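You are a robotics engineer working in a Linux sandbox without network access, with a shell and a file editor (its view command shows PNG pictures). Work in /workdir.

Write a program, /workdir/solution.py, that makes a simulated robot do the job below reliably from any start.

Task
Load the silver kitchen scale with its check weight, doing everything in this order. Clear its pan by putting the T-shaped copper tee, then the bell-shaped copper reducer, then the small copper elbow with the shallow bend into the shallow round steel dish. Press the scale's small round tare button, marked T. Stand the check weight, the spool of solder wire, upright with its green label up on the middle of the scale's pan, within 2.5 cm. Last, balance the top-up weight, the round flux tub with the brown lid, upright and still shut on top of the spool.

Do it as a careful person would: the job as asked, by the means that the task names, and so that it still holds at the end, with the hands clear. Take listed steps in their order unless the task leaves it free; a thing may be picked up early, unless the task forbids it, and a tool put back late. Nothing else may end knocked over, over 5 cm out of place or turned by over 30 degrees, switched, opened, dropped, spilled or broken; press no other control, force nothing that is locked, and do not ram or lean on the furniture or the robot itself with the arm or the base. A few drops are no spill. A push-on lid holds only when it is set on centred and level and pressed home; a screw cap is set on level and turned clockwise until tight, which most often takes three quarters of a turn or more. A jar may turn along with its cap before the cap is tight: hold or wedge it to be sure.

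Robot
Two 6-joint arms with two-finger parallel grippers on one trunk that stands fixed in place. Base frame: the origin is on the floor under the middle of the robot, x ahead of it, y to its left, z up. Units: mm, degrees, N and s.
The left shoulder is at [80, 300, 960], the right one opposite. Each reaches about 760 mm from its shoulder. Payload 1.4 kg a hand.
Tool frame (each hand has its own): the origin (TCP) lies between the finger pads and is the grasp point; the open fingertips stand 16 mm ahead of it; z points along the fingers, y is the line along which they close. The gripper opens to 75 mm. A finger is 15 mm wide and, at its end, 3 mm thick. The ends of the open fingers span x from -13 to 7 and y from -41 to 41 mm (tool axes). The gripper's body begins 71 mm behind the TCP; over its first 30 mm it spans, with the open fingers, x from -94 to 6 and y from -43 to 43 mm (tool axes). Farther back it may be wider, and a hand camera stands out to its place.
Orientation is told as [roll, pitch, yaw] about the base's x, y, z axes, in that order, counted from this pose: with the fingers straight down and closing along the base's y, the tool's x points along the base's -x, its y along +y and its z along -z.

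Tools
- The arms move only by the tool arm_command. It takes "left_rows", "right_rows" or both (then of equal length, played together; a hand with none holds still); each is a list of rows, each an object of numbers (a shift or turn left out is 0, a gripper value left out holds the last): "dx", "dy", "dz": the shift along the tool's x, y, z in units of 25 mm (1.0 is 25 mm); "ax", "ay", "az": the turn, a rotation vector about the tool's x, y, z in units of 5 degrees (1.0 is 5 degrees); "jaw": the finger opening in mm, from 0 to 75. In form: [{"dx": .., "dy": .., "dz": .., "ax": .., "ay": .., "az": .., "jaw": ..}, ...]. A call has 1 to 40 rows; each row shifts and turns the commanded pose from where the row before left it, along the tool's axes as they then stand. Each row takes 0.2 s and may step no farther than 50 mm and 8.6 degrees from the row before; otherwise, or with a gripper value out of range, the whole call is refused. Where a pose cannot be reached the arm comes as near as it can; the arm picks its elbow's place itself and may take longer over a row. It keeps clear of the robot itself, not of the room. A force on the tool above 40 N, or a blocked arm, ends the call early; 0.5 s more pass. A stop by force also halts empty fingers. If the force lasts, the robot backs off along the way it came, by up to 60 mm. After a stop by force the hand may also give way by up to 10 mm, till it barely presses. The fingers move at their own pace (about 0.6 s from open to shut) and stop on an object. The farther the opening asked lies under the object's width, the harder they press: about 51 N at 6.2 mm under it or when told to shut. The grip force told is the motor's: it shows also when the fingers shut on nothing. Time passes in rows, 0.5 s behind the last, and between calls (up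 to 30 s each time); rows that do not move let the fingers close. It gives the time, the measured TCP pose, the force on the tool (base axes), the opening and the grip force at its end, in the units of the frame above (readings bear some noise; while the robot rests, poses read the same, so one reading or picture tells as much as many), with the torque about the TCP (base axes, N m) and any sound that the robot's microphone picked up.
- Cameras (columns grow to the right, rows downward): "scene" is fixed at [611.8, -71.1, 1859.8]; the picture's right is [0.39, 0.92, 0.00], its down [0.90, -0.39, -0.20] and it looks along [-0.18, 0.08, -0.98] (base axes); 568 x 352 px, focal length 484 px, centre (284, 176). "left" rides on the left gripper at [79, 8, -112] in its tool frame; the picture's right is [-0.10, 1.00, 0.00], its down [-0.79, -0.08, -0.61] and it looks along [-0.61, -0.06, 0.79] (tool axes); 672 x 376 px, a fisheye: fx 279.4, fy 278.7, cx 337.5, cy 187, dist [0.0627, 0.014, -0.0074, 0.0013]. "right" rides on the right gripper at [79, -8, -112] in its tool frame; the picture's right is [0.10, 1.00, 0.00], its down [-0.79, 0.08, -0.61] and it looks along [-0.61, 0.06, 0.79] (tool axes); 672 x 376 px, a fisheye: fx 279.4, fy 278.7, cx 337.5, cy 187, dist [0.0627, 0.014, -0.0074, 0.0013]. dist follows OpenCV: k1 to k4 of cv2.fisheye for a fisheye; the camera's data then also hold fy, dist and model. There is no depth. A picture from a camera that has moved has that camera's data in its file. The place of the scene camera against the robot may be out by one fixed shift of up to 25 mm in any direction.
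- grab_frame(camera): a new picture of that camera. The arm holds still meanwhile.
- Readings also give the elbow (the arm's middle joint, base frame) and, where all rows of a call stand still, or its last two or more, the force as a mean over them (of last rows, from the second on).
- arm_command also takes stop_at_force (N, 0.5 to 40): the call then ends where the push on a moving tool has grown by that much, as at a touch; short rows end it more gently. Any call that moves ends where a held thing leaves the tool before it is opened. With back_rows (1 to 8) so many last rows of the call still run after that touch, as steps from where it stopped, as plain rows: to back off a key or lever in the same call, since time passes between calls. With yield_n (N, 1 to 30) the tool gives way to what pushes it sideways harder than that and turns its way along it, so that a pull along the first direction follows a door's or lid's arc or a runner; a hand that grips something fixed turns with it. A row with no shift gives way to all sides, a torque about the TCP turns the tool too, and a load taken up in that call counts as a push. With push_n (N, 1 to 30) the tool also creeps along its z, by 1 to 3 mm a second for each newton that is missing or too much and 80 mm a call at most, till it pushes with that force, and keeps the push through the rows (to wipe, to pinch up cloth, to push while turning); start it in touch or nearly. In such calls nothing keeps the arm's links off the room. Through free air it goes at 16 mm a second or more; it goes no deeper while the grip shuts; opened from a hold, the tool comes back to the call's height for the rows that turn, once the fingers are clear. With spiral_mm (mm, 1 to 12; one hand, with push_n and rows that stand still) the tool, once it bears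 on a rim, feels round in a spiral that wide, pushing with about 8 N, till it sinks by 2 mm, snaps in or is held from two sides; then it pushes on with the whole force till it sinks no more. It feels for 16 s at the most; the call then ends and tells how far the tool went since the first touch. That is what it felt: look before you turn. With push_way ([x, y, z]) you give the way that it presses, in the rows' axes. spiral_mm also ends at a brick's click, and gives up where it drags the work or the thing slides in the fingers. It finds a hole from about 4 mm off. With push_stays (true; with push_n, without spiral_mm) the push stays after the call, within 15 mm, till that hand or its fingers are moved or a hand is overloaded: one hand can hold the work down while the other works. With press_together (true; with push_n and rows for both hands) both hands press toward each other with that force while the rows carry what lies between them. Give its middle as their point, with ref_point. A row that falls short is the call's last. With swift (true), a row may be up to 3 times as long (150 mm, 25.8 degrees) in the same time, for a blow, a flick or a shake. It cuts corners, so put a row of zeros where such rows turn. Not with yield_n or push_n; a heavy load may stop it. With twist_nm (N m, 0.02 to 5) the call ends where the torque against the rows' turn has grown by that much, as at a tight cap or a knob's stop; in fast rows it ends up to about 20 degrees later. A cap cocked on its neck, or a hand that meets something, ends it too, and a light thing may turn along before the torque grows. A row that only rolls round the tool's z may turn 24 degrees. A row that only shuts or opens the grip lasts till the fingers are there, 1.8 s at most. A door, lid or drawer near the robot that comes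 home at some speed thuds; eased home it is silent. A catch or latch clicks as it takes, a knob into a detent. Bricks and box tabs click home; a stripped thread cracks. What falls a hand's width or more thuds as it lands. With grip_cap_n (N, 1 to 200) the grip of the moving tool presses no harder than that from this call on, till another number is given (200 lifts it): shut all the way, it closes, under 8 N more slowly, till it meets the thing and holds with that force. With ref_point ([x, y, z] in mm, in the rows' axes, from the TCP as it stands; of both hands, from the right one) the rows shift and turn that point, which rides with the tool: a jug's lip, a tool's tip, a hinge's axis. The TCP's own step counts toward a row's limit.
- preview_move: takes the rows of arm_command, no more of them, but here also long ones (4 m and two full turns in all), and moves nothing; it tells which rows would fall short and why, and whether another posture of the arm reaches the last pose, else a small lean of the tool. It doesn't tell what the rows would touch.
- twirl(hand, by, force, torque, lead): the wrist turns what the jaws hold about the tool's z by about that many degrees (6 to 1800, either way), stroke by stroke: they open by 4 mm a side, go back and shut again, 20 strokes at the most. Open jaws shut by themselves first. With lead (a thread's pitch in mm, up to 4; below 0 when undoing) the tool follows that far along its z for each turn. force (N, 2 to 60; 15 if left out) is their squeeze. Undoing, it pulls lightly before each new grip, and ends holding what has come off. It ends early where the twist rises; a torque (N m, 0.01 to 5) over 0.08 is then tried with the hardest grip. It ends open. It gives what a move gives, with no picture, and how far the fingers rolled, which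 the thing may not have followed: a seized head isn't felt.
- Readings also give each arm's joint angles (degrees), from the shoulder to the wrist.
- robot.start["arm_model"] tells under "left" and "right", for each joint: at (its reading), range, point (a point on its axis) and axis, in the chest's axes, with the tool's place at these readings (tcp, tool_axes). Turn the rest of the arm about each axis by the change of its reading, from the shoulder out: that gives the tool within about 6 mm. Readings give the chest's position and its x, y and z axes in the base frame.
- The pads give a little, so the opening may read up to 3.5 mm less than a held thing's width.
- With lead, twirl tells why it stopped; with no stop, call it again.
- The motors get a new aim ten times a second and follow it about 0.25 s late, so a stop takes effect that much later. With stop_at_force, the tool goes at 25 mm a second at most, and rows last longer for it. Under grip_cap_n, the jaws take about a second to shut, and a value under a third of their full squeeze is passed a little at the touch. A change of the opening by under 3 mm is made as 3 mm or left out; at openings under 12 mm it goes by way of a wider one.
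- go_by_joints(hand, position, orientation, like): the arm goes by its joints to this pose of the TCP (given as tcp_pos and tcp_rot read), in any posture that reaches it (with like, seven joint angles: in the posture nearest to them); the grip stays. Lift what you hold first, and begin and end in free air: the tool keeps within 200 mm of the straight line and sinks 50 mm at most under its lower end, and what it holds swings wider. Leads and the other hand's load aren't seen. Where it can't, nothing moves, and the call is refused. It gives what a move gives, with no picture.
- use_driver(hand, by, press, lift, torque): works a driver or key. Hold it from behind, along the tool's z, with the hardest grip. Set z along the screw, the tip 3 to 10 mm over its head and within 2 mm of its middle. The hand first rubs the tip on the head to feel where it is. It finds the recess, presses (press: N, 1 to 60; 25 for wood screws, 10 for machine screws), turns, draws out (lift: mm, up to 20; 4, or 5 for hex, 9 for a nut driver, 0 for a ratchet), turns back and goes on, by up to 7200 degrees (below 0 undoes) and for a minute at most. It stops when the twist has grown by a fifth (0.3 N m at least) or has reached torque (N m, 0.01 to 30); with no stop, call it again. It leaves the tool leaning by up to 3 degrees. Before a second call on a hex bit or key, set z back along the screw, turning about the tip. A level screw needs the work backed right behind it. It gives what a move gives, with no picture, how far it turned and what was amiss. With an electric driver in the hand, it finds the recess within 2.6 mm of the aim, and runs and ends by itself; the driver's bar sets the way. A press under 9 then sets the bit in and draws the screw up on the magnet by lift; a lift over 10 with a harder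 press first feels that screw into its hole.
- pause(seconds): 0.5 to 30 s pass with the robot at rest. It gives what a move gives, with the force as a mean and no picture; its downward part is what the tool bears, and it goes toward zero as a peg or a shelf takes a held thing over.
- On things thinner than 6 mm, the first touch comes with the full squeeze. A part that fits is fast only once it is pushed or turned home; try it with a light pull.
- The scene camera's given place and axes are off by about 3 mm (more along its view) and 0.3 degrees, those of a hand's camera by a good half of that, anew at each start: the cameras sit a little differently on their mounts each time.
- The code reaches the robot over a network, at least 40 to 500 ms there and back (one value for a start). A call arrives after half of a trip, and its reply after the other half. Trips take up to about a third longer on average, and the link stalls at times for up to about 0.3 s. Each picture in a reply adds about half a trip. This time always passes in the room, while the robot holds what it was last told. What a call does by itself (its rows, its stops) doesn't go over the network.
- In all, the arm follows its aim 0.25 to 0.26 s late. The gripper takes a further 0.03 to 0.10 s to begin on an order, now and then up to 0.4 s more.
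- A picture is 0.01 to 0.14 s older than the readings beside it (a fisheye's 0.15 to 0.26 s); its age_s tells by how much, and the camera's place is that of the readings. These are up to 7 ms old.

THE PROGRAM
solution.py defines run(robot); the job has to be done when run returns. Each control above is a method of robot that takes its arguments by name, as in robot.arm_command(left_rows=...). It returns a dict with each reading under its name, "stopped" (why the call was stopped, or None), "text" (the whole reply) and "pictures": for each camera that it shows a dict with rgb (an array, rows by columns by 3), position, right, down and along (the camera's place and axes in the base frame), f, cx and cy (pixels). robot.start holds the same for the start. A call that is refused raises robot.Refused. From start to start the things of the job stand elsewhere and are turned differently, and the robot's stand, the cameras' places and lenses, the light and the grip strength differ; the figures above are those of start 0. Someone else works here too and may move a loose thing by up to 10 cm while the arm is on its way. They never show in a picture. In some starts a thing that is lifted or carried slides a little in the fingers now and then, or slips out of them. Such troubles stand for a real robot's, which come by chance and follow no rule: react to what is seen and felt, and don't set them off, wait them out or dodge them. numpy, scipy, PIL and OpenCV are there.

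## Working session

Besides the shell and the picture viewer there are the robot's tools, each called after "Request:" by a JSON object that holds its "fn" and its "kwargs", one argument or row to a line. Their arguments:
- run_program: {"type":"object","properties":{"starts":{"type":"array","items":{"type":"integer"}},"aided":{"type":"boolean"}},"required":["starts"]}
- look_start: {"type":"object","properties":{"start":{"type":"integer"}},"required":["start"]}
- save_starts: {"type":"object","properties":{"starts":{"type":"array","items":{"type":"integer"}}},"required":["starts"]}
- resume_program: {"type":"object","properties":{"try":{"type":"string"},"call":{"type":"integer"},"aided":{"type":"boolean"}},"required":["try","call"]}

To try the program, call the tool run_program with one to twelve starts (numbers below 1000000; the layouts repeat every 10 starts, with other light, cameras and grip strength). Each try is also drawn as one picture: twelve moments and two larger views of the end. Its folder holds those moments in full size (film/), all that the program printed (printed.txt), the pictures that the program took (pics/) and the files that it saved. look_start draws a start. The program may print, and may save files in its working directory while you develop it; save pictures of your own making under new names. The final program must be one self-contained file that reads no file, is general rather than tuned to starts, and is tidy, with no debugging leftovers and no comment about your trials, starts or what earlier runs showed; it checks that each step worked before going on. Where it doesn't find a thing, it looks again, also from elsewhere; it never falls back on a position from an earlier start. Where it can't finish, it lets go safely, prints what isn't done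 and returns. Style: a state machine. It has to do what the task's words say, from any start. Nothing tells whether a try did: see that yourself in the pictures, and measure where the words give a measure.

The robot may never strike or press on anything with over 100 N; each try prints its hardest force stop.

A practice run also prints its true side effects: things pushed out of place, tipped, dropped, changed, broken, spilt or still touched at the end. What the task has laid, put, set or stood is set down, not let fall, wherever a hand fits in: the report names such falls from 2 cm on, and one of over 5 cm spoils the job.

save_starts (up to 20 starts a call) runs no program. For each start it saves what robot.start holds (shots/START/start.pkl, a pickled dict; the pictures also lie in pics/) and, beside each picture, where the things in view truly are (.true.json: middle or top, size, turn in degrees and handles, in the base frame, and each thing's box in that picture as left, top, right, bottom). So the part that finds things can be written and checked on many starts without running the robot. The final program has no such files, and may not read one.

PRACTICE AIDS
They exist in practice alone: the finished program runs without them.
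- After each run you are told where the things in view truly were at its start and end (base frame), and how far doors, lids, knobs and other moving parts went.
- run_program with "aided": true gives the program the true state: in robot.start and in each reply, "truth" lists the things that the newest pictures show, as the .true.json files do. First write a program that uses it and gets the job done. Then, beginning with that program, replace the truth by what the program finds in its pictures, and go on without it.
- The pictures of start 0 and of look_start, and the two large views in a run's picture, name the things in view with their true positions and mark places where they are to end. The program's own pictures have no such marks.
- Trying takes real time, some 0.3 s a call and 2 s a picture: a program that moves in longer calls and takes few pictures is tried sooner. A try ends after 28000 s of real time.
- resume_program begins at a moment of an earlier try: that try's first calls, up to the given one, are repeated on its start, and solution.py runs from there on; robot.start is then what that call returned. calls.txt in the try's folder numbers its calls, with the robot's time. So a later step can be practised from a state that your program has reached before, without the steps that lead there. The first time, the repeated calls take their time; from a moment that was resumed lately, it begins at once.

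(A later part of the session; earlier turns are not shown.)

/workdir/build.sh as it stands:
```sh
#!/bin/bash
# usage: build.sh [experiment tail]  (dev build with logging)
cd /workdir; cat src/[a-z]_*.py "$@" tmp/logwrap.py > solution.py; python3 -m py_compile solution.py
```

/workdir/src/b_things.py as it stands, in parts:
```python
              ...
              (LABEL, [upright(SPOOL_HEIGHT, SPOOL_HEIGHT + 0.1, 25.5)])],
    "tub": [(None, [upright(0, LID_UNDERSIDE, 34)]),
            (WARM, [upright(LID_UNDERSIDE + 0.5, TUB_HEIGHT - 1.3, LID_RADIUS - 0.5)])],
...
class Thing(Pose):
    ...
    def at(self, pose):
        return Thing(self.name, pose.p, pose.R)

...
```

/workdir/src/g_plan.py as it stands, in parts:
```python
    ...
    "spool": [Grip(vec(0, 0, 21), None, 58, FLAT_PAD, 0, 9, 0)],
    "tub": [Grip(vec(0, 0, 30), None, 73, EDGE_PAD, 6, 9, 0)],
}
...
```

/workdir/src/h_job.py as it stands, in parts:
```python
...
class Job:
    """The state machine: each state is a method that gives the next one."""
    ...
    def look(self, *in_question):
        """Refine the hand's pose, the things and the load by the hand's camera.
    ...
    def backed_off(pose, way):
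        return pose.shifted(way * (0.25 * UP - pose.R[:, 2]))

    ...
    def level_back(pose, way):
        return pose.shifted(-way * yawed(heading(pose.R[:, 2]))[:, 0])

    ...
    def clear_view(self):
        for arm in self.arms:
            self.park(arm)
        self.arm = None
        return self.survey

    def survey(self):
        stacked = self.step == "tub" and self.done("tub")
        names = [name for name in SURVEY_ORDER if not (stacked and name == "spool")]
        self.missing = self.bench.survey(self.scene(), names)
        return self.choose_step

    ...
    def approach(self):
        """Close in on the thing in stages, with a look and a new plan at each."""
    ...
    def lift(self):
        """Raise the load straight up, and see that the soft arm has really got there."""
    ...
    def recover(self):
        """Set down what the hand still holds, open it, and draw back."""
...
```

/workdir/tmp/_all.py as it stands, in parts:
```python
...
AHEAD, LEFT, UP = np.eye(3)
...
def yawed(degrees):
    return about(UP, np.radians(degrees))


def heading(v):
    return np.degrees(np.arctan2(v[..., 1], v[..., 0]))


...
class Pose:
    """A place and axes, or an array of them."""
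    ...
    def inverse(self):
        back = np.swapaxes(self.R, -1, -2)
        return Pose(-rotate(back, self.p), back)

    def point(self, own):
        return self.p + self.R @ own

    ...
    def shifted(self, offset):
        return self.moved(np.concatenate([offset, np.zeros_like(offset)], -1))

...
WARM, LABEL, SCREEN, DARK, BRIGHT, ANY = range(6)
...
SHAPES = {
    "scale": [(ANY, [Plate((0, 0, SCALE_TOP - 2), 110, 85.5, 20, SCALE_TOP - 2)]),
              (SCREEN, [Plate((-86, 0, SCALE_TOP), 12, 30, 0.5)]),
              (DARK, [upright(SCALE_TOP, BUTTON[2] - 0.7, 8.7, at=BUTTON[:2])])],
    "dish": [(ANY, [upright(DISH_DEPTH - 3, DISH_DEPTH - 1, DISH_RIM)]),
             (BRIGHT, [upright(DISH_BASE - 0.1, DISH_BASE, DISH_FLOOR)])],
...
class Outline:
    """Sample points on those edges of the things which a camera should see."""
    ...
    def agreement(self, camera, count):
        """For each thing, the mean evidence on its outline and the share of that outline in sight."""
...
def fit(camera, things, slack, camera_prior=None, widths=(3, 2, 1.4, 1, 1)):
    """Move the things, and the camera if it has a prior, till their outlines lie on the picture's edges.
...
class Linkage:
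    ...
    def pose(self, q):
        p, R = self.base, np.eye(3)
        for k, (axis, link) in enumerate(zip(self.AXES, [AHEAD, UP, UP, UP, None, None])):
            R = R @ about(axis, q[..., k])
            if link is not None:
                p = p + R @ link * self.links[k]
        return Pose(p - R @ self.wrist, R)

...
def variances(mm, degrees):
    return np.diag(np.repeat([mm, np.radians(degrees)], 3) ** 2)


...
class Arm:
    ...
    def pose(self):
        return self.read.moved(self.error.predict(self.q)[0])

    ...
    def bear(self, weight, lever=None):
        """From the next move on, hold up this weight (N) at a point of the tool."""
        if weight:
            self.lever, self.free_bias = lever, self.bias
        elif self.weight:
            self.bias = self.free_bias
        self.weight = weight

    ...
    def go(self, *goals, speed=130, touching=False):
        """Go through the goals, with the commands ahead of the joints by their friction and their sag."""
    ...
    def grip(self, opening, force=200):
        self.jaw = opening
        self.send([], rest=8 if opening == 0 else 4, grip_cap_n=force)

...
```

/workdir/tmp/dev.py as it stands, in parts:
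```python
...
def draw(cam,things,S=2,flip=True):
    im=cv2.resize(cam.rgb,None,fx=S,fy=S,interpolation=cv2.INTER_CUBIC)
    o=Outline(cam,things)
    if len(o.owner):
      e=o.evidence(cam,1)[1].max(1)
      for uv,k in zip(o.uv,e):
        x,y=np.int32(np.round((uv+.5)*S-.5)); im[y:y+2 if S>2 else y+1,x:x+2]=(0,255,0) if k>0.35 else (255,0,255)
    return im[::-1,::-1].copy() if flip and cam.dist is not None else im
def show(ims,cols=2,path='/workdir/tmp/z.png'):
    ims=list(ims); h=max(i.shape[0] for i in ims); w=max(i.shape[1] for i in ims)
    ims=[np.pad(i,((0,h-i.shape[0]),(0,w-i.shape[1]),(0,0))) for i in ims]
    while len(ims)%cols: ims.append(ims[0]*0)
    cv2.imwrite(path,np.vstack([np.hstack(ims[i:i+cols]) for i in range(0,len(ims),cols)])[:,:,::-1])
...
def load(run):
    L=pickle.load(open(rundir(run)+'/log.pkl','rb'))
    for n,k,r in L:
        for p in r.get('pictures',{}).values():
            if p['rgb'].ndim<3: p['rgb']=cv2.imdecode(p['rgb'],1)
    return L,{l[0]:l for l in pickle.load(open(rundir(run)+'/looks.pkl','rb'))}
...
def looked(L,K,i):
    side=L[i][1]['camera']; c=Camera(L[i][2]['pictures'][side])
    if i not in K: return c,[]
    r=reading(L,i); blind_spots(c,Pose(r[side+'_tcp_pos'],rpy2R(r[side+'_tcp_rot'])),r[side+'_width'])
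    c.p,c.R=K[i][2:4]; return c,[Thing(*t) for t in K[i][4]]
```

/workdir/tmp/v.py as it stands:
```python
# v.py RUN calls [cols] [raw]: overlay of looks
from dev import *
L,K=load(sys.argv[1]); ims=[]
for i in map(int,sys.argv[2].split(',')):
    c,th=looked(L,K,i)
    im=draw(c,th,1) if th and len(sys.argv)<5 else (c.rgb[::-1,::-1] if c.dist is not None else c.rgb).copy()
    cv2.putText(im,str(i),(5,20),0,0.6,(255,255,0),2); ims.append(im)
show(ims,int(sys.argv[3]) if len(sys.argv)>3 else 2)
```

```bash
cd /workdir/tmp; python3 v.py 015_start0 13,17,25,34 2 raw; cat ../runs/011_start*/printed.txt ../runs/012_start*/printed.txt | grep -v "^The tub\|^  \|Trace" | cut -c1-300; python3 - <<'E'
import json
for t in json.load(open('/workdir/shots/0/pics/000_scene.true.json')) if True else []:
    if 'flux' in str(t): print(t)
E
```

```text
26 26 16 rel [-25.4  -0.1  21.5] [(68.5, 13.3), (68.5, 13.5), (68.5, 12.8), ('up', 68.5, [4.0, -1.0, 27.0], 1), ('open', 75.0, 0.0)] moved [3. 2. 0.]
31 26 16 rel [-29.9   0.   26.3] [(65.9, 12.5), (65.9, 14.6), (65.9, 14.8), ('up', 65.9, [2.0, -1.0, 25.0], 1), ('open', 74.9, 0.1)] moved [1. 1. 0.]
23 26 20 rel [-23.6   0.4  25.3] [(72.6, 18.3), (72.6, 18.6), (72.6, 18.1), ('up', 72.6, [3.0, -1.0, 26.0], 1), ('open', 75.0, 0.1)] moved [ 2. -1.  0.]
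23 26 28 rel [-24.3   0.1  23.8] [(70.1, 19.2), ('left', 39.7), ('open', 75.0, 0.0)] moved [28. -7.  0.]
23 26 200 rel [-24.2   0.3  25.7] [(71.8, 50.9), (71.8, 51.0), (71.8, 51.0), ('up', 71.8, [3.0, -1.0, 25.0], 1), ('open', 75.0, 0.0)] moved [-1.  0.  0.]
31 26 20 rel [-21.6  -0.6  60.4] [(65.0, 17.3), (65.0, 17.3), (65.0, 18.0), ('left', 37.6), ('open', 74.6, 0.0)] moved [18. -2.  0.]
26 20 28 rel [-26.6   0.4  19.7] [(71.0, 24.3), (71.0, 24.5), (71.0, 24.4), ('up', 71.0, [3.0, -1.0, 25.0], 0), ('open', 75.0, 0.0)] moved [ 0. -1.  0.]
26 26 28 rel [-27.2   0.6  25.2] [(71.0, 24.6), (71.0, 24.8), (71.0, 24.9), ('up', 71.0, [2.0, -1.0, 25.0], 1), ('open', 75.0, 0.1)] moved [ 0. -1.  0.]
26 26 16 rel [-21.8   1.5  53.6] [(68.2, 11.7), (68.2, 12.2), (68.2, 12.2), ('left', 48.4), ('open', 74.9, 0.1)] moved [21. -3.  0.]
31 26 16 rel [-23.7   1.5  55.8] [(65.1, 14.6), (65.1, 14.8), (65.1, 14.6), ('left', 41.7), ('open', 74.9, 0.0)] moved [13. -3.  0.]
23 26 20 rel [-21.5   1.5  50.2] [(71.4, 16.0), (71.4, 16.3), (71.4, 16.1), ('left', 41.7), ('open', 74.9, 0.1)] moved [29. -6.  0.]
23 26 28 rel [-23.1   1.1  22.8] [('left', 26.1), ('open', 74.9, 0.0)] moved [29. -7.  0.]
23 26 200 rel [-21.7   1.4  26.3] [(71.8, 56.4), (71.8, 57.3), (71.8, 57.3), ('up', 71.8, [3.0, 0.0, 25.0], 0), ('open', 74.9, 0.0)] moved [ 2. -1.  0.]
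31 26 20 rel [-29.8   2.3  25.9] [('left', 45.6), ('open', 74.9, 0.1)] moved [20. -3.  0.]
26 20 28 rel [-25.6   2.4  20.6] [(71.0, 25.8), (71.0, 24.6), (71.0, 25.3), ('up', 71.0, [2.0, 0.0, 25.0], 1), ('open', 74.9, 0.0)] moved [0. 0. 0.]
26 26 28 rel [-25.9   1.   28.4] [(71.0, 25.1), (71.0, 25.3), (71.0, 25.1), ('up', 71.0, [2.0, 0.0, 25.0], 1), ('open', 74.9, 0.0)] moved [ 0. -2.  0.]
20 25 200 0 rel [-20.    0.7  23.3] [(73.9, 51.2), ('up', 73.9, [2.0, -0.0, 25.0], 1), ('open', 75.0, 0.0)] pushed [0. 0.] moved [1. 0.] off [0. 0. 0.]
20 25 200 8 rel [-20.7   0.9  24.6] [(73.0, 50.5), ('up', 73.0, [2.0, -1.0, 26.0], 1), ('open', 75.0, 0.2)] pushed [0. 0.] moved [ 1. -1.] off [-1.  0.  0.]
20 25 200 16 rel [-22.2   1.6  22.9] [(73.0, 50.3), ('up', 73.0, [4.0, -1.0, 28.0], 1), ('open', 75.0, 0.1)] pushed [1. 0.] moved [ 1. -1.] off [0. 1. 0.]
20 25 200 -8 rel [-21.9   0.7  22.1] [(72.5, 51.0), ('up', 72.5, [3.0, -1.0, 28.0], 1), ('open', 75.0, 0.2)] pushed [0. 0.] moved [ 1. -1.] off [0. 0. 0.]
16 25 200 4 rel [-16.9   1.7  27.9] [(73.8, 49.4), ('up', 73.8, [3.0, -0.0, 24.0], 0), ('open', 75.0, 0.1)] pushed [ 4. -2.] moved [0. 1.] off [-41.   8.  11.]
<run_path>.Trouble: lost sight of the tub
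20 25 200 0 rel [-20.4   2.4  23.5] [(73.3, 56.5), ('up', 73.3, [2.0, 1.0, 25.0], 1), ('open', 74.9, 0.1)] pushed [ 0. -1.] moved [2. 0.] off [0. 0. 0.]
20 25 200 8 rel [-21.3   2.1  23.9] [(72.9, 56.7), ('up', 72.5, [2.0, -0.0, 26.0], 1), ('open', 74.9, 0.0)] pushed [ 2. -3.] moved [1. 1.] off [0. 0. 0.]
20 25 200 16 rel [-20.6   2.8  26.5] [(72.9, 56.4), ('up', 72.9, [3.0, -0.0, 24.0], 1), ('open', 74.9, 0.1)] pushed [ 2. -2.] moved [4. 1.] off [-1.  1.  0.]
20 25 200 -8 rel [-19.8   2.3  24.8] [(73.3, 56.7), ('up', 73.3, [3.0, -1.0, 28.0], 1), ('open', 74.9, 0.0)] pushed [ 1. -1.] moved [ 0. -3.] off [0. 0. 0.]
16 25 200 4 rel [-16.6   1.5  28.5] [(72.5, 57.2), ('up', 72.5, [-0.0, -0.0, 23.0], 0), ('open', 74.9, 0.1)] pushed [ 8. -5.] moved [2. 0.] off [0. 0. 0.]
12 25 200 12 rel [-16.5   3.6  26.4] [(72.9, 57.5), ('up', 72.9, [3.0, 0.0, 26.0], 1), ('open', 74.9, 0.2)] pushed [10. -3.] moved [1. 2.] off [-1.  1.  0.]
23 25 200 8 rel [-23.    2.   24.2] [(72.2, 56.8), ('up', 72.2, [3.0, -0.0, 25.0], 1), ('open', 74.9, 0.1)] pushed [ 1. -1.] moved [1. 0.] off [0. 0. 0.]
<run_path>.Trouble: lost sight of the tub
```

View /workdir/tmp/z.png

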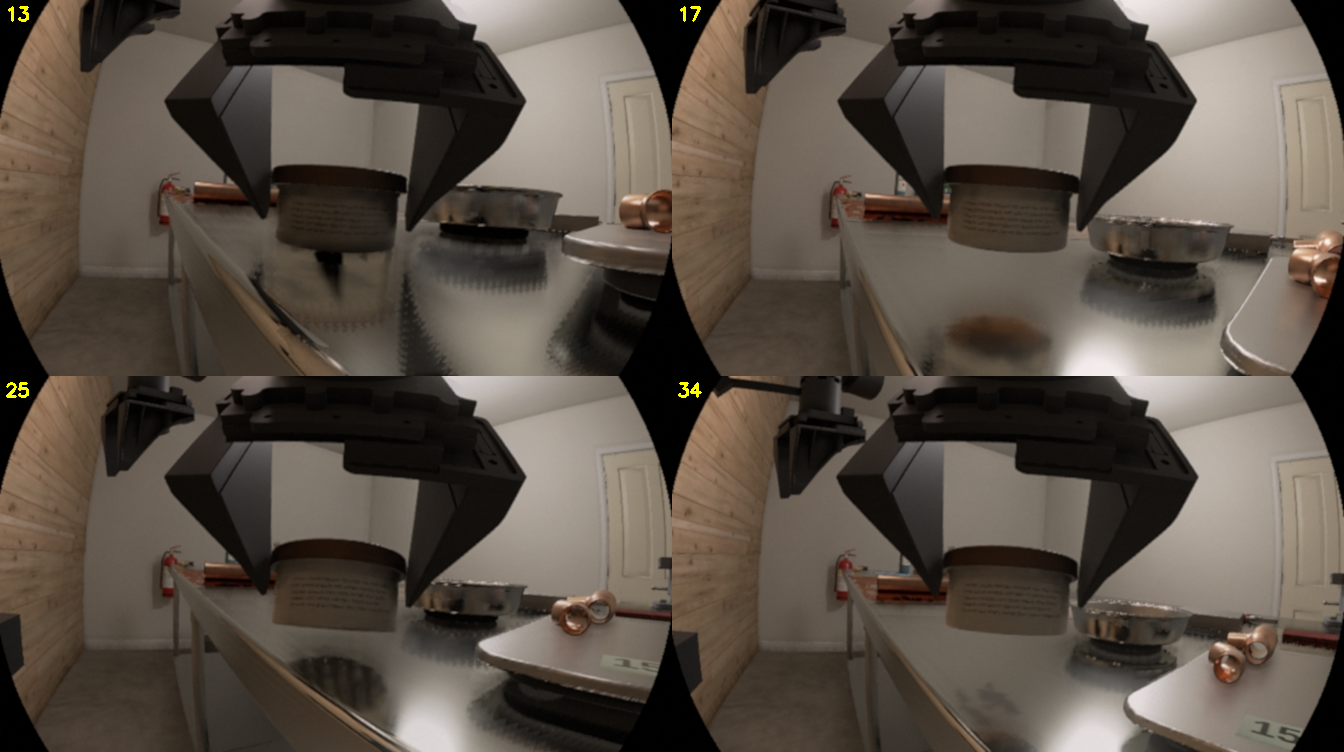

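```bash
cd /workdir/tmp; cat dev.py refit.py; python3 - <<'E'
import json
d=json.load(open('/workdir/shots/0/pics/000_scene.true.json'))
d=d if isinstance(d,list) else [v for v in d.values() if isinstance(v,list)][0]
for t in d:
    if 'flux' in str(t) or 'spool' in str(t): print(t)
E
```

```text
import sys,pickle,json,glob,time,os
src=''.join(open(f).read() for f in sorted(glob.glob('/workdir/src/[a-z]_*.py')))
open('/workdir/tmp/_all.py','w').write(src)
sys.path.insert(0,'/workdir/tmp')
import _all
from _all import *
np.set_printoptions(precision=1,suppress=True,linewidth=200)
def rpy2R(r): return Rotation.from_euler('xyz',r,degrees=True).as_matrix()@TOOL_DOWN
def start_of(i): return pickle.load(open(f'/workdir/shots/{i}/start.pkl','rb'))
def truth_things(i):
    T={t['name']:t for t in json.load(open(f'/workdir/shots/{i%10}/pics/000_scene.true.json'))['things']}
    c=lambda n:np.array(T[n].get('centre',T[n].get('top')))
    f=lambda n,d=(0,0):np.r_[c(n)[:2]+d,T[n]['foot_top_z'][0]]
    s=c('kitchen scale pan')-PAN_MIDDLE
    return [Thing('scale',s),Thing('dish',f('steel parts dish')),Thing('spool',f('solder wire spool',(33,0))),Thing('tub',s+[-100,190,0]),
      Thing('tee',s+[48,40,30]),Thing('elbow',s+[-15,49.3,26.8]),Thing('reducer',f('copper reducer coupling'))]
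def draw(cam,things,S=2,flip=True):
    im=cv2.resize(cam.rgb,None,fx=S,fy=S,interpolation=cv2.INTER_CUBIC)
    o=Outline(cam,things)
    if len(o.owner):
      e=o.evidence(cam,1)[1].max(1)
      for uv,k in zip(o.uv,e):
        x,y=np.int32(np.round((uv+.5)*S-.5)); im[y:y+2 if S>2 else y+1,x:x+2]=(0,255,0) if k>0.35 else (255,0,255)
    return im[::-1,::-1].copy() if flip and cam.dist is not None else im
def show(ims,cols=2,path='/workdir/tmp/z.png'):
    ims=list(ims); h=max(i.shape[0] for i in ims); w=max(i.shape[1] for i in ims)
    ims=[np.pad(i,((0,h-i.shape[0]),(0,w-i.shape[1]),(0,0))) for i in ims]
    while len(ims)%cols: ims.append(ims[0]*0)
    cv2.imwrite(path,np.vstack([np.hstack(ims[i:i+cols]) for i in range(0,len(ims),cols)])[:,:,::-1])
def frames(run):
    L=pickle.load(open(glob.glob(f'/workdir/runs/{run}*/log.pkl')[0],'rb')); last=None; out=[]
    for n,k,r in L:
        if 'left_tcp_pos' in r: last=r
        if n=='grab_frame': out.append((k['camera'],r['pictures'][k['camera']],last))
    return out,L
def rundir(run): return glob.glob(f'/workdir/runs/{run}*')[0] if not os.path.isdir(f'/workdir/runs/{run}') else f'/workdir/runs/{run}'
def load(run):
    L=pickle.load(open(rundir(run)+'/log.pkl','rb'))
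    for n,k,r in L:
        for p in r.get('pictures',{}).values():
            if p['rgb'].ndim<3: p['rgb']=cv2.imdecode(p['rgb'],1)
    return L,{l[0]:l for l in pickle.load(open(rundir(run)+'/looks.pkl','rb'))}
def reading(L,i):
    while 'left_tcp_pos' not in L[i][2]: i-=1
    return L[i][2]
def looked(L,K,i):
    side=L[i][1]['camera']; c=Camera(L[i][2]['pictures'][side])
    if i not in K: return c,[]
    r=reading(L,i); blind_spots(c,Pose(r[side+'_tcp_pos'],rpy2R(r[side+'_tcp_rot'])),r[side+'_width'])
    c.p,c.R=K[i][2:4]; return c,[Thing(*t) for t in K[i][4]]
from dev import *
def refit(runs,name,minshare=.3,maxd=330,verbose=True):
    out=[]
    for run in runs:
        L,K=DATA.setdefault(run,None) or DATA.__setitem__(run,load(run)) or DATA[run]
        for i in K:
            c,th=looked(L,K,i); k=[j for j,t in enumerate(th) if t.name==name]
            if not k or np.linalg.norm(th[k[0]].p-c.p)>maxd: continue
            k=k[0]
            if Outline(c,th).agreement(c,len(th))[1][k]<minshare: continue
            p0=th[k].p.copy()
            fit(c,th,[(3,0,0,3) if t.name==name else (1,0,0,1) for t in th],(Pose(c.p,c.R),variances(1,.3)),(2,1.4,1,1))
            m,s=Outline(c,th).agreement(c,len(th)); out.append(m[k])
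            if verbose: print(f'{i}:{m[k]*100:.0f}/{s[k]*100:.0f}d{np.linalg.norm(th[k].p-p0):.0f}',end=' ')
    if verbose: print()
    return np.array(out)
DATA={}
if __name__=='__main__':
    print(refit(sys.argv[1].split(','),sys.argv[2]).mean().round(3))
{'name': 'solder wire spool', 'centre': [556.0, -214.0, 911.0], 'size': [58.0, 124.0, 42.0], 'yaw': 90.0, 'tilt': 0, 'foot_top_z': [890.0, 932.0], 'box': [198, 241, 232, 310]}
{'name': 'flux tub', 'centre': [460.0, 210.0, 908.0], 'size': [68.0, 68.0, 35.0], 'yaw': 90.0, 'tilt': 0, 'foot_top_z': [890.0, 925.0], 'box': [369, 147, 392, 166]}
{'name': 'flux tub lid', 'centre': [460.0, 210.0, 924.0], 'size': [76.0, 76.0, 10.0], 'yaw': 90.0, 'tilt': 0, 'foot_top_z': [919.0, 929.0], 'box': [370, 127, 408, 165]}
```

```bash
cd /workdir/tmp; cat > z5.py <<'E'
from dev import *
import _all
def test(run, calls, kind):
    _all.SHAPES['tub'][0] = (kind, _all.SHAPES['tub'][0][1])
    L,K=load(run); ims=[]
    for i in calls:
        c,th=looked(L,K,i); k=[j for j,t in enumerate(th) if t.name=='tub'][0]
        hand=Pose(K[i][6],K[i][7]); held = th[k].p[2]-[t for t in th if t.name=='scale'][0].p[2]>5
        fit(c,th,[((5,5,8,8) if held else (3,0,0,3)) if t.name=='tub' else (1,0,0,1) for t in th],(Pose(c.p,c.R),variances(1,.3)),(3,2,1.4,1,1))
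        m,s=Outline(c,th).agreement(c,len(th)); F=yawed(heading(hand.R[:,2]))
        print(run,i,kind,f'{m[k]:.2f}/{s[k]:.2f}',(hand.p-th[k].point(UP*30))@F,'tilt',np.degrees(th[k].R[:,2]@F)[:2])
        im=draw(c,th,2); ims.append(im[250:600,450:900])
    return ims
ims=[]
for kind in (None,ANY):
    ims+=test('015_start0',[9,13,17],kind)+test('014_start0',[145,147,151],kind)
show(ims,3)
E
python3 z5.py
```

```text
015_start0 9 None 0.32/0.88 [-38.6   4.5  14.6] tilt [-0.  0.]
015_start0 13 None 0.31/0.81 [-17.1   2.   -6.9] tilt [-0. -0.]
015_start0 17 None 0.34/0.84 [-20.1   2.5  -6.6] tilt [ 0.5 -0.9]
014_start0 145 None 0.48/0.60 [-22.9  -1.3  -7.3] tilt [5.4 2.3]
014_start0 147 None 0.38/0.58 [-27.    2.3  -7.3] tilt [ 3.6 -2.3]
014_start0 151 None 0.27/0.61 [-26.8   0.1  -9.7] tilt [-1.4 -1.4]
015_start0 9 5 0.43/0.73 [-39.3   3.6  14.6] tilt [-0.  0.]
015_start0 13 5 0.52/0.74 [-19.9   1.1  -6.9] tilt [ 0. -0.]
015_start0 17 5 0.53/0.76 [-22.6   1.2  -7.4] tilt [-0.3 -0.6]
014_start0 145 5 0.47/0.45 [-22.6   0.2  -7.3] tilt [5.4 2. ]
014_start0 147 5 0.36/0.50 [-27.3   1.8  -7.1] tilt [ 4.1 -2.7]
014_start0 151 5 0.34/0.51 [-28.8   0.9  -8.7] tilt [ 0.8 -1.5]
```

View /workdir/tmp/z.png

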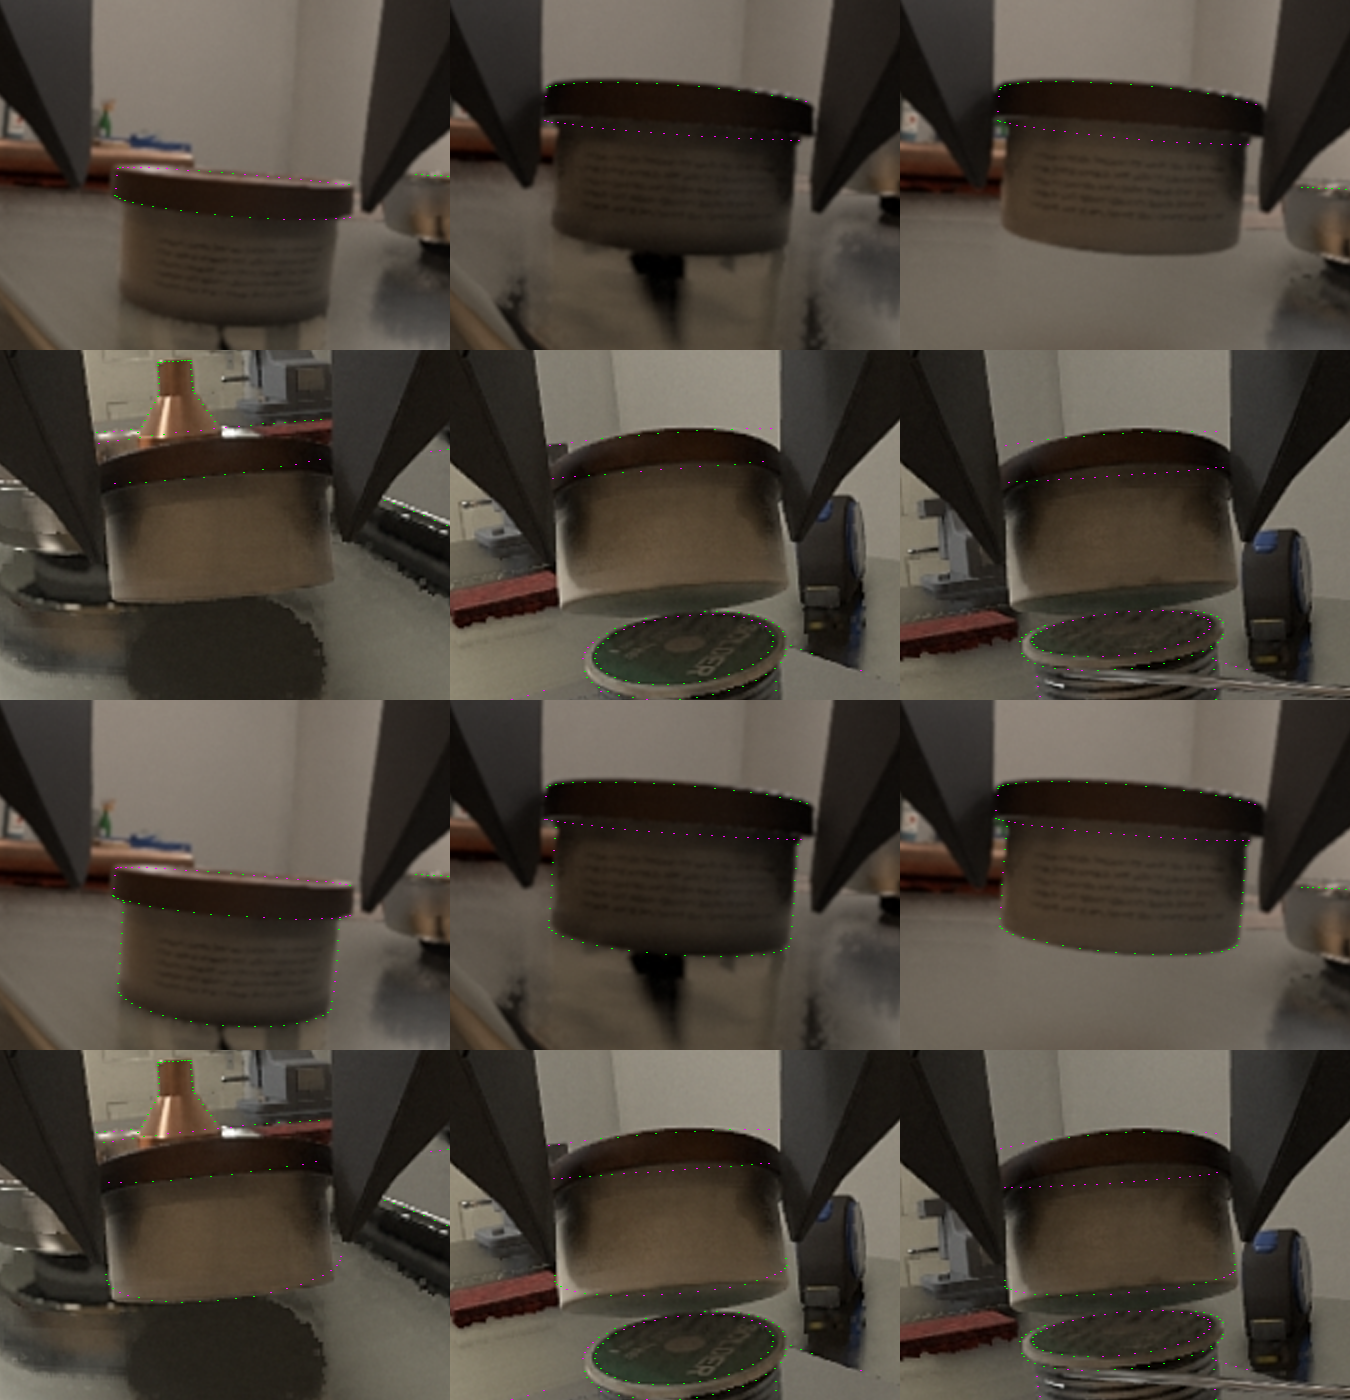

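```bash
cd /workdir; sed -i 's/"tub": \[(None, \[upright(0, LID_UNDERSIDE, 34)\]),/"tub": [(ANY, [upright(0, LID_UNDERSIDE, 34)]),/' src/b_things.py
sed -i 's/None, 73, EDGE_PAD, 6, 9, 0/None, 73, EDGE_PAD, 6, 13, 0/' src/g_plan.py
cat > tmp/ex_tub.py <<'E'


def tr(robot, name):
    robot.grab_frame(camera='left')
    return [t for t in robot.log[-1][2]['truth'] if t['name'] == name][0] if isinstance(robot.log[-1][2]['truth'], list) else None

def _exp(job):
    global NUDGE, TAKING_OPENING, placing
    placing = lambda *a: (0, None)
    job.clear_view(); job.survey(); job.step = 'tub'
    home = job.bench['tub'].at(job.bench['tub'])
    C = lambda: np.array(tr(job.robot, 'flux tub')['centre'])
    REL = lambda: ((A.pose.p - job.bench['tub'].p) @ yawed(heading(A.pose.R[:, 2]))).round(1).tolist()
    for TAKING_OPENING, NUDGE, back, down in TESTS:
        out = []
        try:
            job.approach(); A = job.arm; c0 = C()
            A.go(*[job.level_back(job.grasp.pose, way) for way in (9, -NUDGE)], speed=25); job.look('tub'); out.append(('rel', REL()))
            A.grip(0); out.append(('w', A.width, 'pushed', (C() - c0)[:2].tolist()))
            job.origin = job.bench.things.pop('tub'); job.held = job.origin.at(A.pose.inverse() @ job.origin)
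            job.lift(); out.append(('up', A.width, tr(job.robot, 'flux tub')['tilt']))
            goal = A.pose.shifted(home.p - (A.pose @ job.held).p)
            A.go(goal.shifted(UP * 10), goal.shifted(-UP * 2), speed=25, touching=True); A.bear(0)
            A.go(A.pose.shifted(-UP * 3), speed=8, touching=True); c1 = C()
            load = job.held.at(A.pose @ job.held); load.p[2] = home.p[2]; load.R = np.eye(3); job.bench.things['tub'], job.held = load, None
            A.grip(75); p0 = A.pose.p
            low = job.level_back(A.pose, back).shifted(-UP * down)
            A.go(low, speed=20, touching=True); out.append(('slid', ((A.pose.p - p0) @ yawed(heading(A.pose.R[:, 2]))).round(1).tolist(), (C() - c1).tolist()))
            A.go(job.level_back(A.pose, 10), speed=20, touching=True); job.look('tub'); out.append(('back', REL(), (C() - c1).tolist()))
            A.go(job.backed_off(A.pose, 30), speed=40); out.append(('off', (C() - c1).tolist()))
        except Trouble as t:
            out.append(str(t)[:40]); job.recover(); job.clear_view(); job.survey()
        print(TAKING_OPENING, NUDGE, back, down, *out)
TESTS = [(75, 9, 6, 9), (75, 12, 6, 9), (75, 9, 4, 10), (75, 12, 8, 8), (75, 10, 6, 9), (74.2, 5, 6, 9), (74.2, 8, 6, 9), (74.2, 11, 6, 9)]
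Job.run = _exp
E
./build.sh tmp/ex_tub.py
```

```text
(no output)
```

Request:
{"fn": "run_program", "kwargs": {
  "starts": [0,3],
  "aided": true
}}

```text
start 0: the program ran to its end; ended at 147 s after 98 calls; force stops 0; side effects: flux tub tipped; flux tub on the floor; flux tub/cap on the floor; flux tub was dropped, not set down; picture: runs/016_start0/film.png
truly, at the start (base frame, mm): copper tee middle [608.0, 67.0, 919.0], turned 90.0 degrees; steel parts dish middle [646.0, 214.0, 911.0], turned 170.0 degrees; copper reducer coupling middle [619.0, -33.0, 942.0], turned -18.0 degrees; shallow copper elbow middle [545.0, 75.0, 917.0], turned 90.0 degrees; kitchen scale tare button middle [474.0, -35.0, 909.0], slid to -0.0 (shut 0.0, open 2.0); solder wire spool middle [556.0, -214.0, 911.0], turned 90.0 degrees; kitchen scale pan top [578.0, 20.0, 908.0], turned -90.0 degrees; flux tub middle [460.0, 210.0, 908.0], turned 90.0 degrees; flux tub lid middle [460.0, 210.0, 924.0], turned 90.0 degrees; eighth bend of the thin copper strip middle [420.0, 541.0, 890.0], turned to -0.0 degrees (shut 0.0, open 70.0); seventh bend of the thin copper strip middle [457.0, 542.0, 890.0], turned to -0.0 degrees (shut 0.0, open 70.0); sixth bend of the thin copper strip middle [493.0, 542.0, 890.0], turned to -0.0 degrees (shut 0.0, open 70.0); fifth bend of the thin copper strip middle [529.0, 543.0, 890.0], turned to -0.0 degrees (shut 0.0, open 70.0); thin copper strip middle [565.0, 543.0, 890.0], turned 90.0 degrees; kitchen scale middle [560.0, 20.0, 899.0], turned -90.0 degrees; fourth bend of the thin copper strip middle [601.0, 544.0, 890.0], turned to -0.0 degrees (shut 0.0, open 70.0)
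truly, at the end (base frame, mm): copper tee middle [608.0, 67.0, 919.0], turned 90.0 degrees; steel parts dish middle [646.0, 214.0, 911.0], turned 170.0 degrees; copper reducer coupling middle [619.0, -33.0, 942.0], turned -18.0 degrees; shallow copper elbow middle [545.0, 75.0, 917.0], turned 90.0 degrees; kitchen scale tare button middle [474.0, -35.0, 909.0], slid to -0.0 (shut 0.0, open 2.0); solder wire spool middle [556.0, -214.0, 911.0], turned 90.0 degrees; kitchen scale pan top [578.0, 20.0, 908.0], turned -90.0 degrees; eighth bend of the thin copper strip middle [420.0, 541.0, 890.0], turned to -0.0 degrees (shut 0.0, open 70.0); seventh bend of the thin copper strip middle [457.0, 542.0, 890.0], turned to -0.0 degrees (shut 0.0, open 70.0); sixth bend of the thin copper strip middle [493.0, 542.0, 890.0], turned to -0.0 degrees (shut 0.0, open 70.0); fifth bend of the thin copper strip middle [529.0, 543.0, 890.0], turned to -0.0 degrees (shut 0.0, open 70.0); thin copper strip middle [565.0, 543.0, 890.0], turned 90.0 degrees; fourth bend of the thin copper strip middle [601.0, 544.0, 890.0], turned to -0.0 degrees (shut 0.0, open 70.0); third bend of the thin copper strip middle [637.0, 544.0, 890.0], turned to -0.0 degrees (shut 0.0, open 70.0); first bend of the large copper sheet middle [628.0, 600.0, 890.0], turned to -0.0 degrees (shut 0.0, open 45.0)
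truly, parts that move: kitchen scale tare button slides from 0 (shut) to 2 (open) mm: -0 at the start, -0 to -0 on the way, -0 at the end; eighth bend of the thin copper strip turns from 0 (shut) to 70 (open) degrees: -0 at the start, -0 to -0 on the way, -0 at the end; seventh bend of the thin copper strip turns from 0 (shut) to 70 (open) degrees: -0 at the start, -0 to -0 on the way, -0 at the end; sixth bend of the thin copper strip turns from 0 (shut) to 70 (open) degrees: -0 at the start, -0 to -0 on the way, -0 at the end; fifth bend of the thin copper strip turns from 0 (shut) to 70 (open) degrees: -0 at the start, -0 to -0 on the way, -0 at the end; fourth bend of the thin copper strip turns from 0 (shut) to 70 (open) degrees: -0 at the start, -0 to -0 on the way, -0 at the end; third bend of the thin copper strip turns from 0 (shut) to 70 (open) degrees: -0 at the start, -0 to -0 on the way, -0 at the end; first bend of the large copper sheet turns from 0 (shut) to 45 (open) degrees: -0 at the start, -0 to -0 on the way, -0 at the end
75 9 6 9 ('rel', [-17.9, 0.7, 27.2]) ('w', 73.8, 'pushed', [6.0, 0.0]) ('up', 73.8, 1) ('slid', [-4.8, -0.5, -7.9], [1.0, 0.0, 0.0]) ('back', [-36.9, 0.9, 19.3], [1.0, 0.0, 0.0]) ('off', [1.0, 0.0, 0.0])
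75 12 6 9 ('rel', [-16.9, -0.2, 26.4]) ('w', 73.6, 'pushed', [10.0, -3.0]) ('up', 73.6, 0) ('slid', [0.6, -0.3, -0.6], [1.0, 0.0, 0.0]) ('back', [-23.2, 0.3, 26.1], [-8.0, 2.0, 0.0]) ('off', [-38.0, 9.0, 15.0])
The tub has been moved.
75 9 4 10 lost sight of the tub
75 12 8 8 lost sight of the tub
75 10 6 9 lost sight of the tub
74.2 5 6 9 lost sight of the tub
74.2 8 6 9 lost sight of the tub
74.2 11 6 9 lost sight of the tub

start 3: the program ran to its end; ended at 230 s after 189 calls; force stops 0; side effects: none; picture: runs/016_start3/film.png
truly, at the start (base frame, mm): copper tee middle [558.0, 117.0, 919.0], turned 90.0 degrees; steel parts dish middle [654.0, 261.0, 911.0], turned -108.0 degrees; copper reducer coupling middle [493.0, 49.0, 942.0], turned 173.0 degrees; shallow copper elbow middle [495.0, 125.0, 917.0], turned 90.0 degrees; kitchen scale tare button middle [424.0, 15.0, 909.0], slid to -0.0 (shut 0.0, open 2.0); solder wire spool middle [447.0, -133.0, 911.0], turned 90.0 degrees; kitchen scale pan top [528.0, 70.0, 908.0], turned -90.0 degrees; flux tub middle [410.0, 260.0, 908.0], turned 90.0 degrees; flux tub lid middle [410.0, 260.0, 924.0], turned 90.0 degrees; kitchen scale middle [510.0, 70.0, 899.0], turned -90.0 degrees; tape measure middle [660.0, -130.0, 923.0], turned 120.0 degrees; eighth bend of the thin copper strip middle [370.0, 591.0, 890.0], turned to -0.0 degrees (shut 0.0, open 70.0); seventh bend of the thin copper strip middle [407.0, 592.0, 890.0], turned to -0.0 degrees (shut 0.0, open 70.0); sixth bend of the thin copper strip middle [443.0, 592.0, 890.0], turned to -0.0 degrees (shut 0.0, open 70.0); fifth bend of the thin copper strip middle [479.0, 593.0, 890.0], turned to -0.0 degrees (shut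 0.0, open 70.0); thin copper strip middle [515.0, 593.0, 890.0], turned 90.0 degrees
truly, at the end (base frame, mm): copper tee middle [558.0, 117.0, 919.0], turned 90.0 degrees; steel parts dish middle [654.0, 261.0, 911.0], turned -108.0 degrees; copper reducer coupling middle [493.0, 49.0, 942.0], turned 173.0 degrees; shallow copper elbow middle [495.0, 125.0, 917.0], turned 90.0 degrees; kitchen scale tare button middle [424.0, 15.0, 909.0], slid to -0.0 (shut 0.0, open 2.0); solder wire spool middle [447.0, -133.0, 911.0], turned 90.0 degrees; kitchen scale pan top [528.0, 70.0, 908.0], turned -90.0 degrees; flux tub middle [417.0, 257.0, 908.0], turned 55.0 degrees; flux tub lid middle [417.0, 257.0, 924.0], turned 55.0 degrees; kitchen scale middle [510.0, 70.0, 899.0], turned -90.0 degrees; eighth bend of the thin copper strip middle [370.0, 591.0, 890.0], turned to -0.0 degrees (shut 0.0, open 70.0); seventh bend of the thin copper strip middle [407.0, 592.0, 890.0], turned to -0.0 degrees (shut 0.0, open 70.0); sixth bend of the thin copper strip middle [443.0, 592.0, 890.0], turned to -0.0 degrees (shut 0.0, open 70.0); fifth bend of the thin copper strip middle [479.0, 593.0, 890.0], turned to -0.0 degrees (shut 0.0, open 70.0); thin copper strip middle [515.0, 593.0, 890.0], turned 90.0 degrees; fourth bend of the thin copper strip middle [551.0, 594.0, 890.0], turned to -0.0 degrees (shut 0.0, open 70.0)
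truly, parts that move: kitchen scale tare button slides from 0 (shut) to 2 (open) mm: -0 at the start, -0 to -0 on the way, -0 at the end; eighth bend of the thin copper strip turns from 0 (shut) to 70 (open) degrees: -0 at the start, -0 to -0 on the way, -0 at the end; seventh bend of the thin copper strip turns from 0 (shut) to 70 (open) degrees: -0 at the start, -0 to -0 on the way, -0 at the end; sixth bend of the thin copper strip turns from 0 (shut) to 70 (open) degrees: -0 at the start, -0 to -0 on the way, -0 at the end; fifth bend of the thin copper strip turns from 0 (shut) to 70 (open) degrees: -0 at the start, -0 to -0 on the way, -0 at the end; fourth bend of the thin copper strip turns from 0 (shut) to 70 (open) degrees: -0 at the start, -0 to -0 on the way, -0 at the end; third bend of the thin copper strip turns from 0 (shut) to 70 (open) degrees: -0 at the start, -0 to -0 on the way, -0 at the end
75 9 6 9 ('rel', [-16.1, 2.8, 26.4]) ('w', 73.3, 'pushed', [6.0, -3.0]) ('up', 73.3, 1) ('slid', [0.7, 0.3, -0.8], [2.0, 0.0, 0.0]) ('back', [-27.0, 2.5, 27.4], [1.0, 0.0, 0.0]) ('off', [1.0, 0.0, 0.0])
75 12 6 9 ('rel', [-14.7, 2.9, 26.9]) ('w', 73.3, 'pushed', [9.0, -3.0]) ('up', 73.3, 1) ('slid', [-4.4, -0.4, -6.6], [0.0, 0.0, 0.0]) ('back', [-33.3, 1.3, 21.1], [0.0, 0.0, 0.0]) ('off', [0.0, 0.0, 0.0])
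75 9 4 10 ('rel', [-16.6, 2.5, 27.2]) ('w', 73.3, 'pushed', [8.0, -2.0]) ('up', 73.3, 0) ('slid', [3.2, 0.2, -2.3], [3.0, -1.0, 0.0]) ('back', [-26.2, 1.4, 27.3], [3.0, -1.0, 0.0]) ('off', [3.0, -1.0, 0.0])
75 12 8 8 ('rel', [-14.8, 1.8, 28.0]) ('w', 74.1, 'pushed', [9.0, -4.0]) ('up', 74.1, 0) ('slid', [-5.6, -0.4, -6.2], [-1.0, 0.0, 0.0]) ('back', [-31.3, 1.6, 23.5], [-1.0, 0.0, 0.0]) ('off', [-1.0, 0.0, 0.0])
75 10 6 9 ('rel', [-15.9, 3.3, 27.9]) ('w', 73.7, 'pushed', [10.0, -4.0]) ('up', 73.7, 0) ('slid', [-5.0, -0.2, -7.1], [0.0, 0.0, 0.0]) ('back', [-33.8, 1.6, 23.9], [0.0, 0.0, 0.0]) ('off', [0.0, 0.0, 0.0])
74.2 5 6 9 ('rel', [-17.3, 2.9, 27.2]) ('w', 73.3, 'pushed', [2.0, -2.0]) ('up', 73.3, 1) ('slid', [-4.4, 0.0, -8.0], [0.0, 0.0, 0.0]) ('back', [-31.6, 1.7, 18.7], [0.0, 0.0, 0.0]) ('off', [0.0, 0.0, 0.0])
74.2 8 6 9 ('rel', [-15.7, 2.3, 27.6]) ('w', 73.3, 'pushed', [7.0, -3.0]) ('up', 73.3, 1) ('slid', [0.8, -0.1, -1.5], [0.0, 0.0, 0.0]) ('back', [-26.9, 2.4, 28.1], [-1.0, 0.0, 0.0]) ('off', [-1.0, 0.0, 0.0])
74.2 11 6 9 ('rel', [-15.0, 2.5, 28.2]) ('w', 73.7, 'pushed', [10.0, -4.0]) ('up', 73.7, 0) ('slid', [-4.8, -0.5, -7.1], [0.0, 0.0, 0.0]) ('back', [-32.8, 1.1, 22.7], [0.0, 0.0, 0.0]) ('off', [0.0, 0.0, 0.0])
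```

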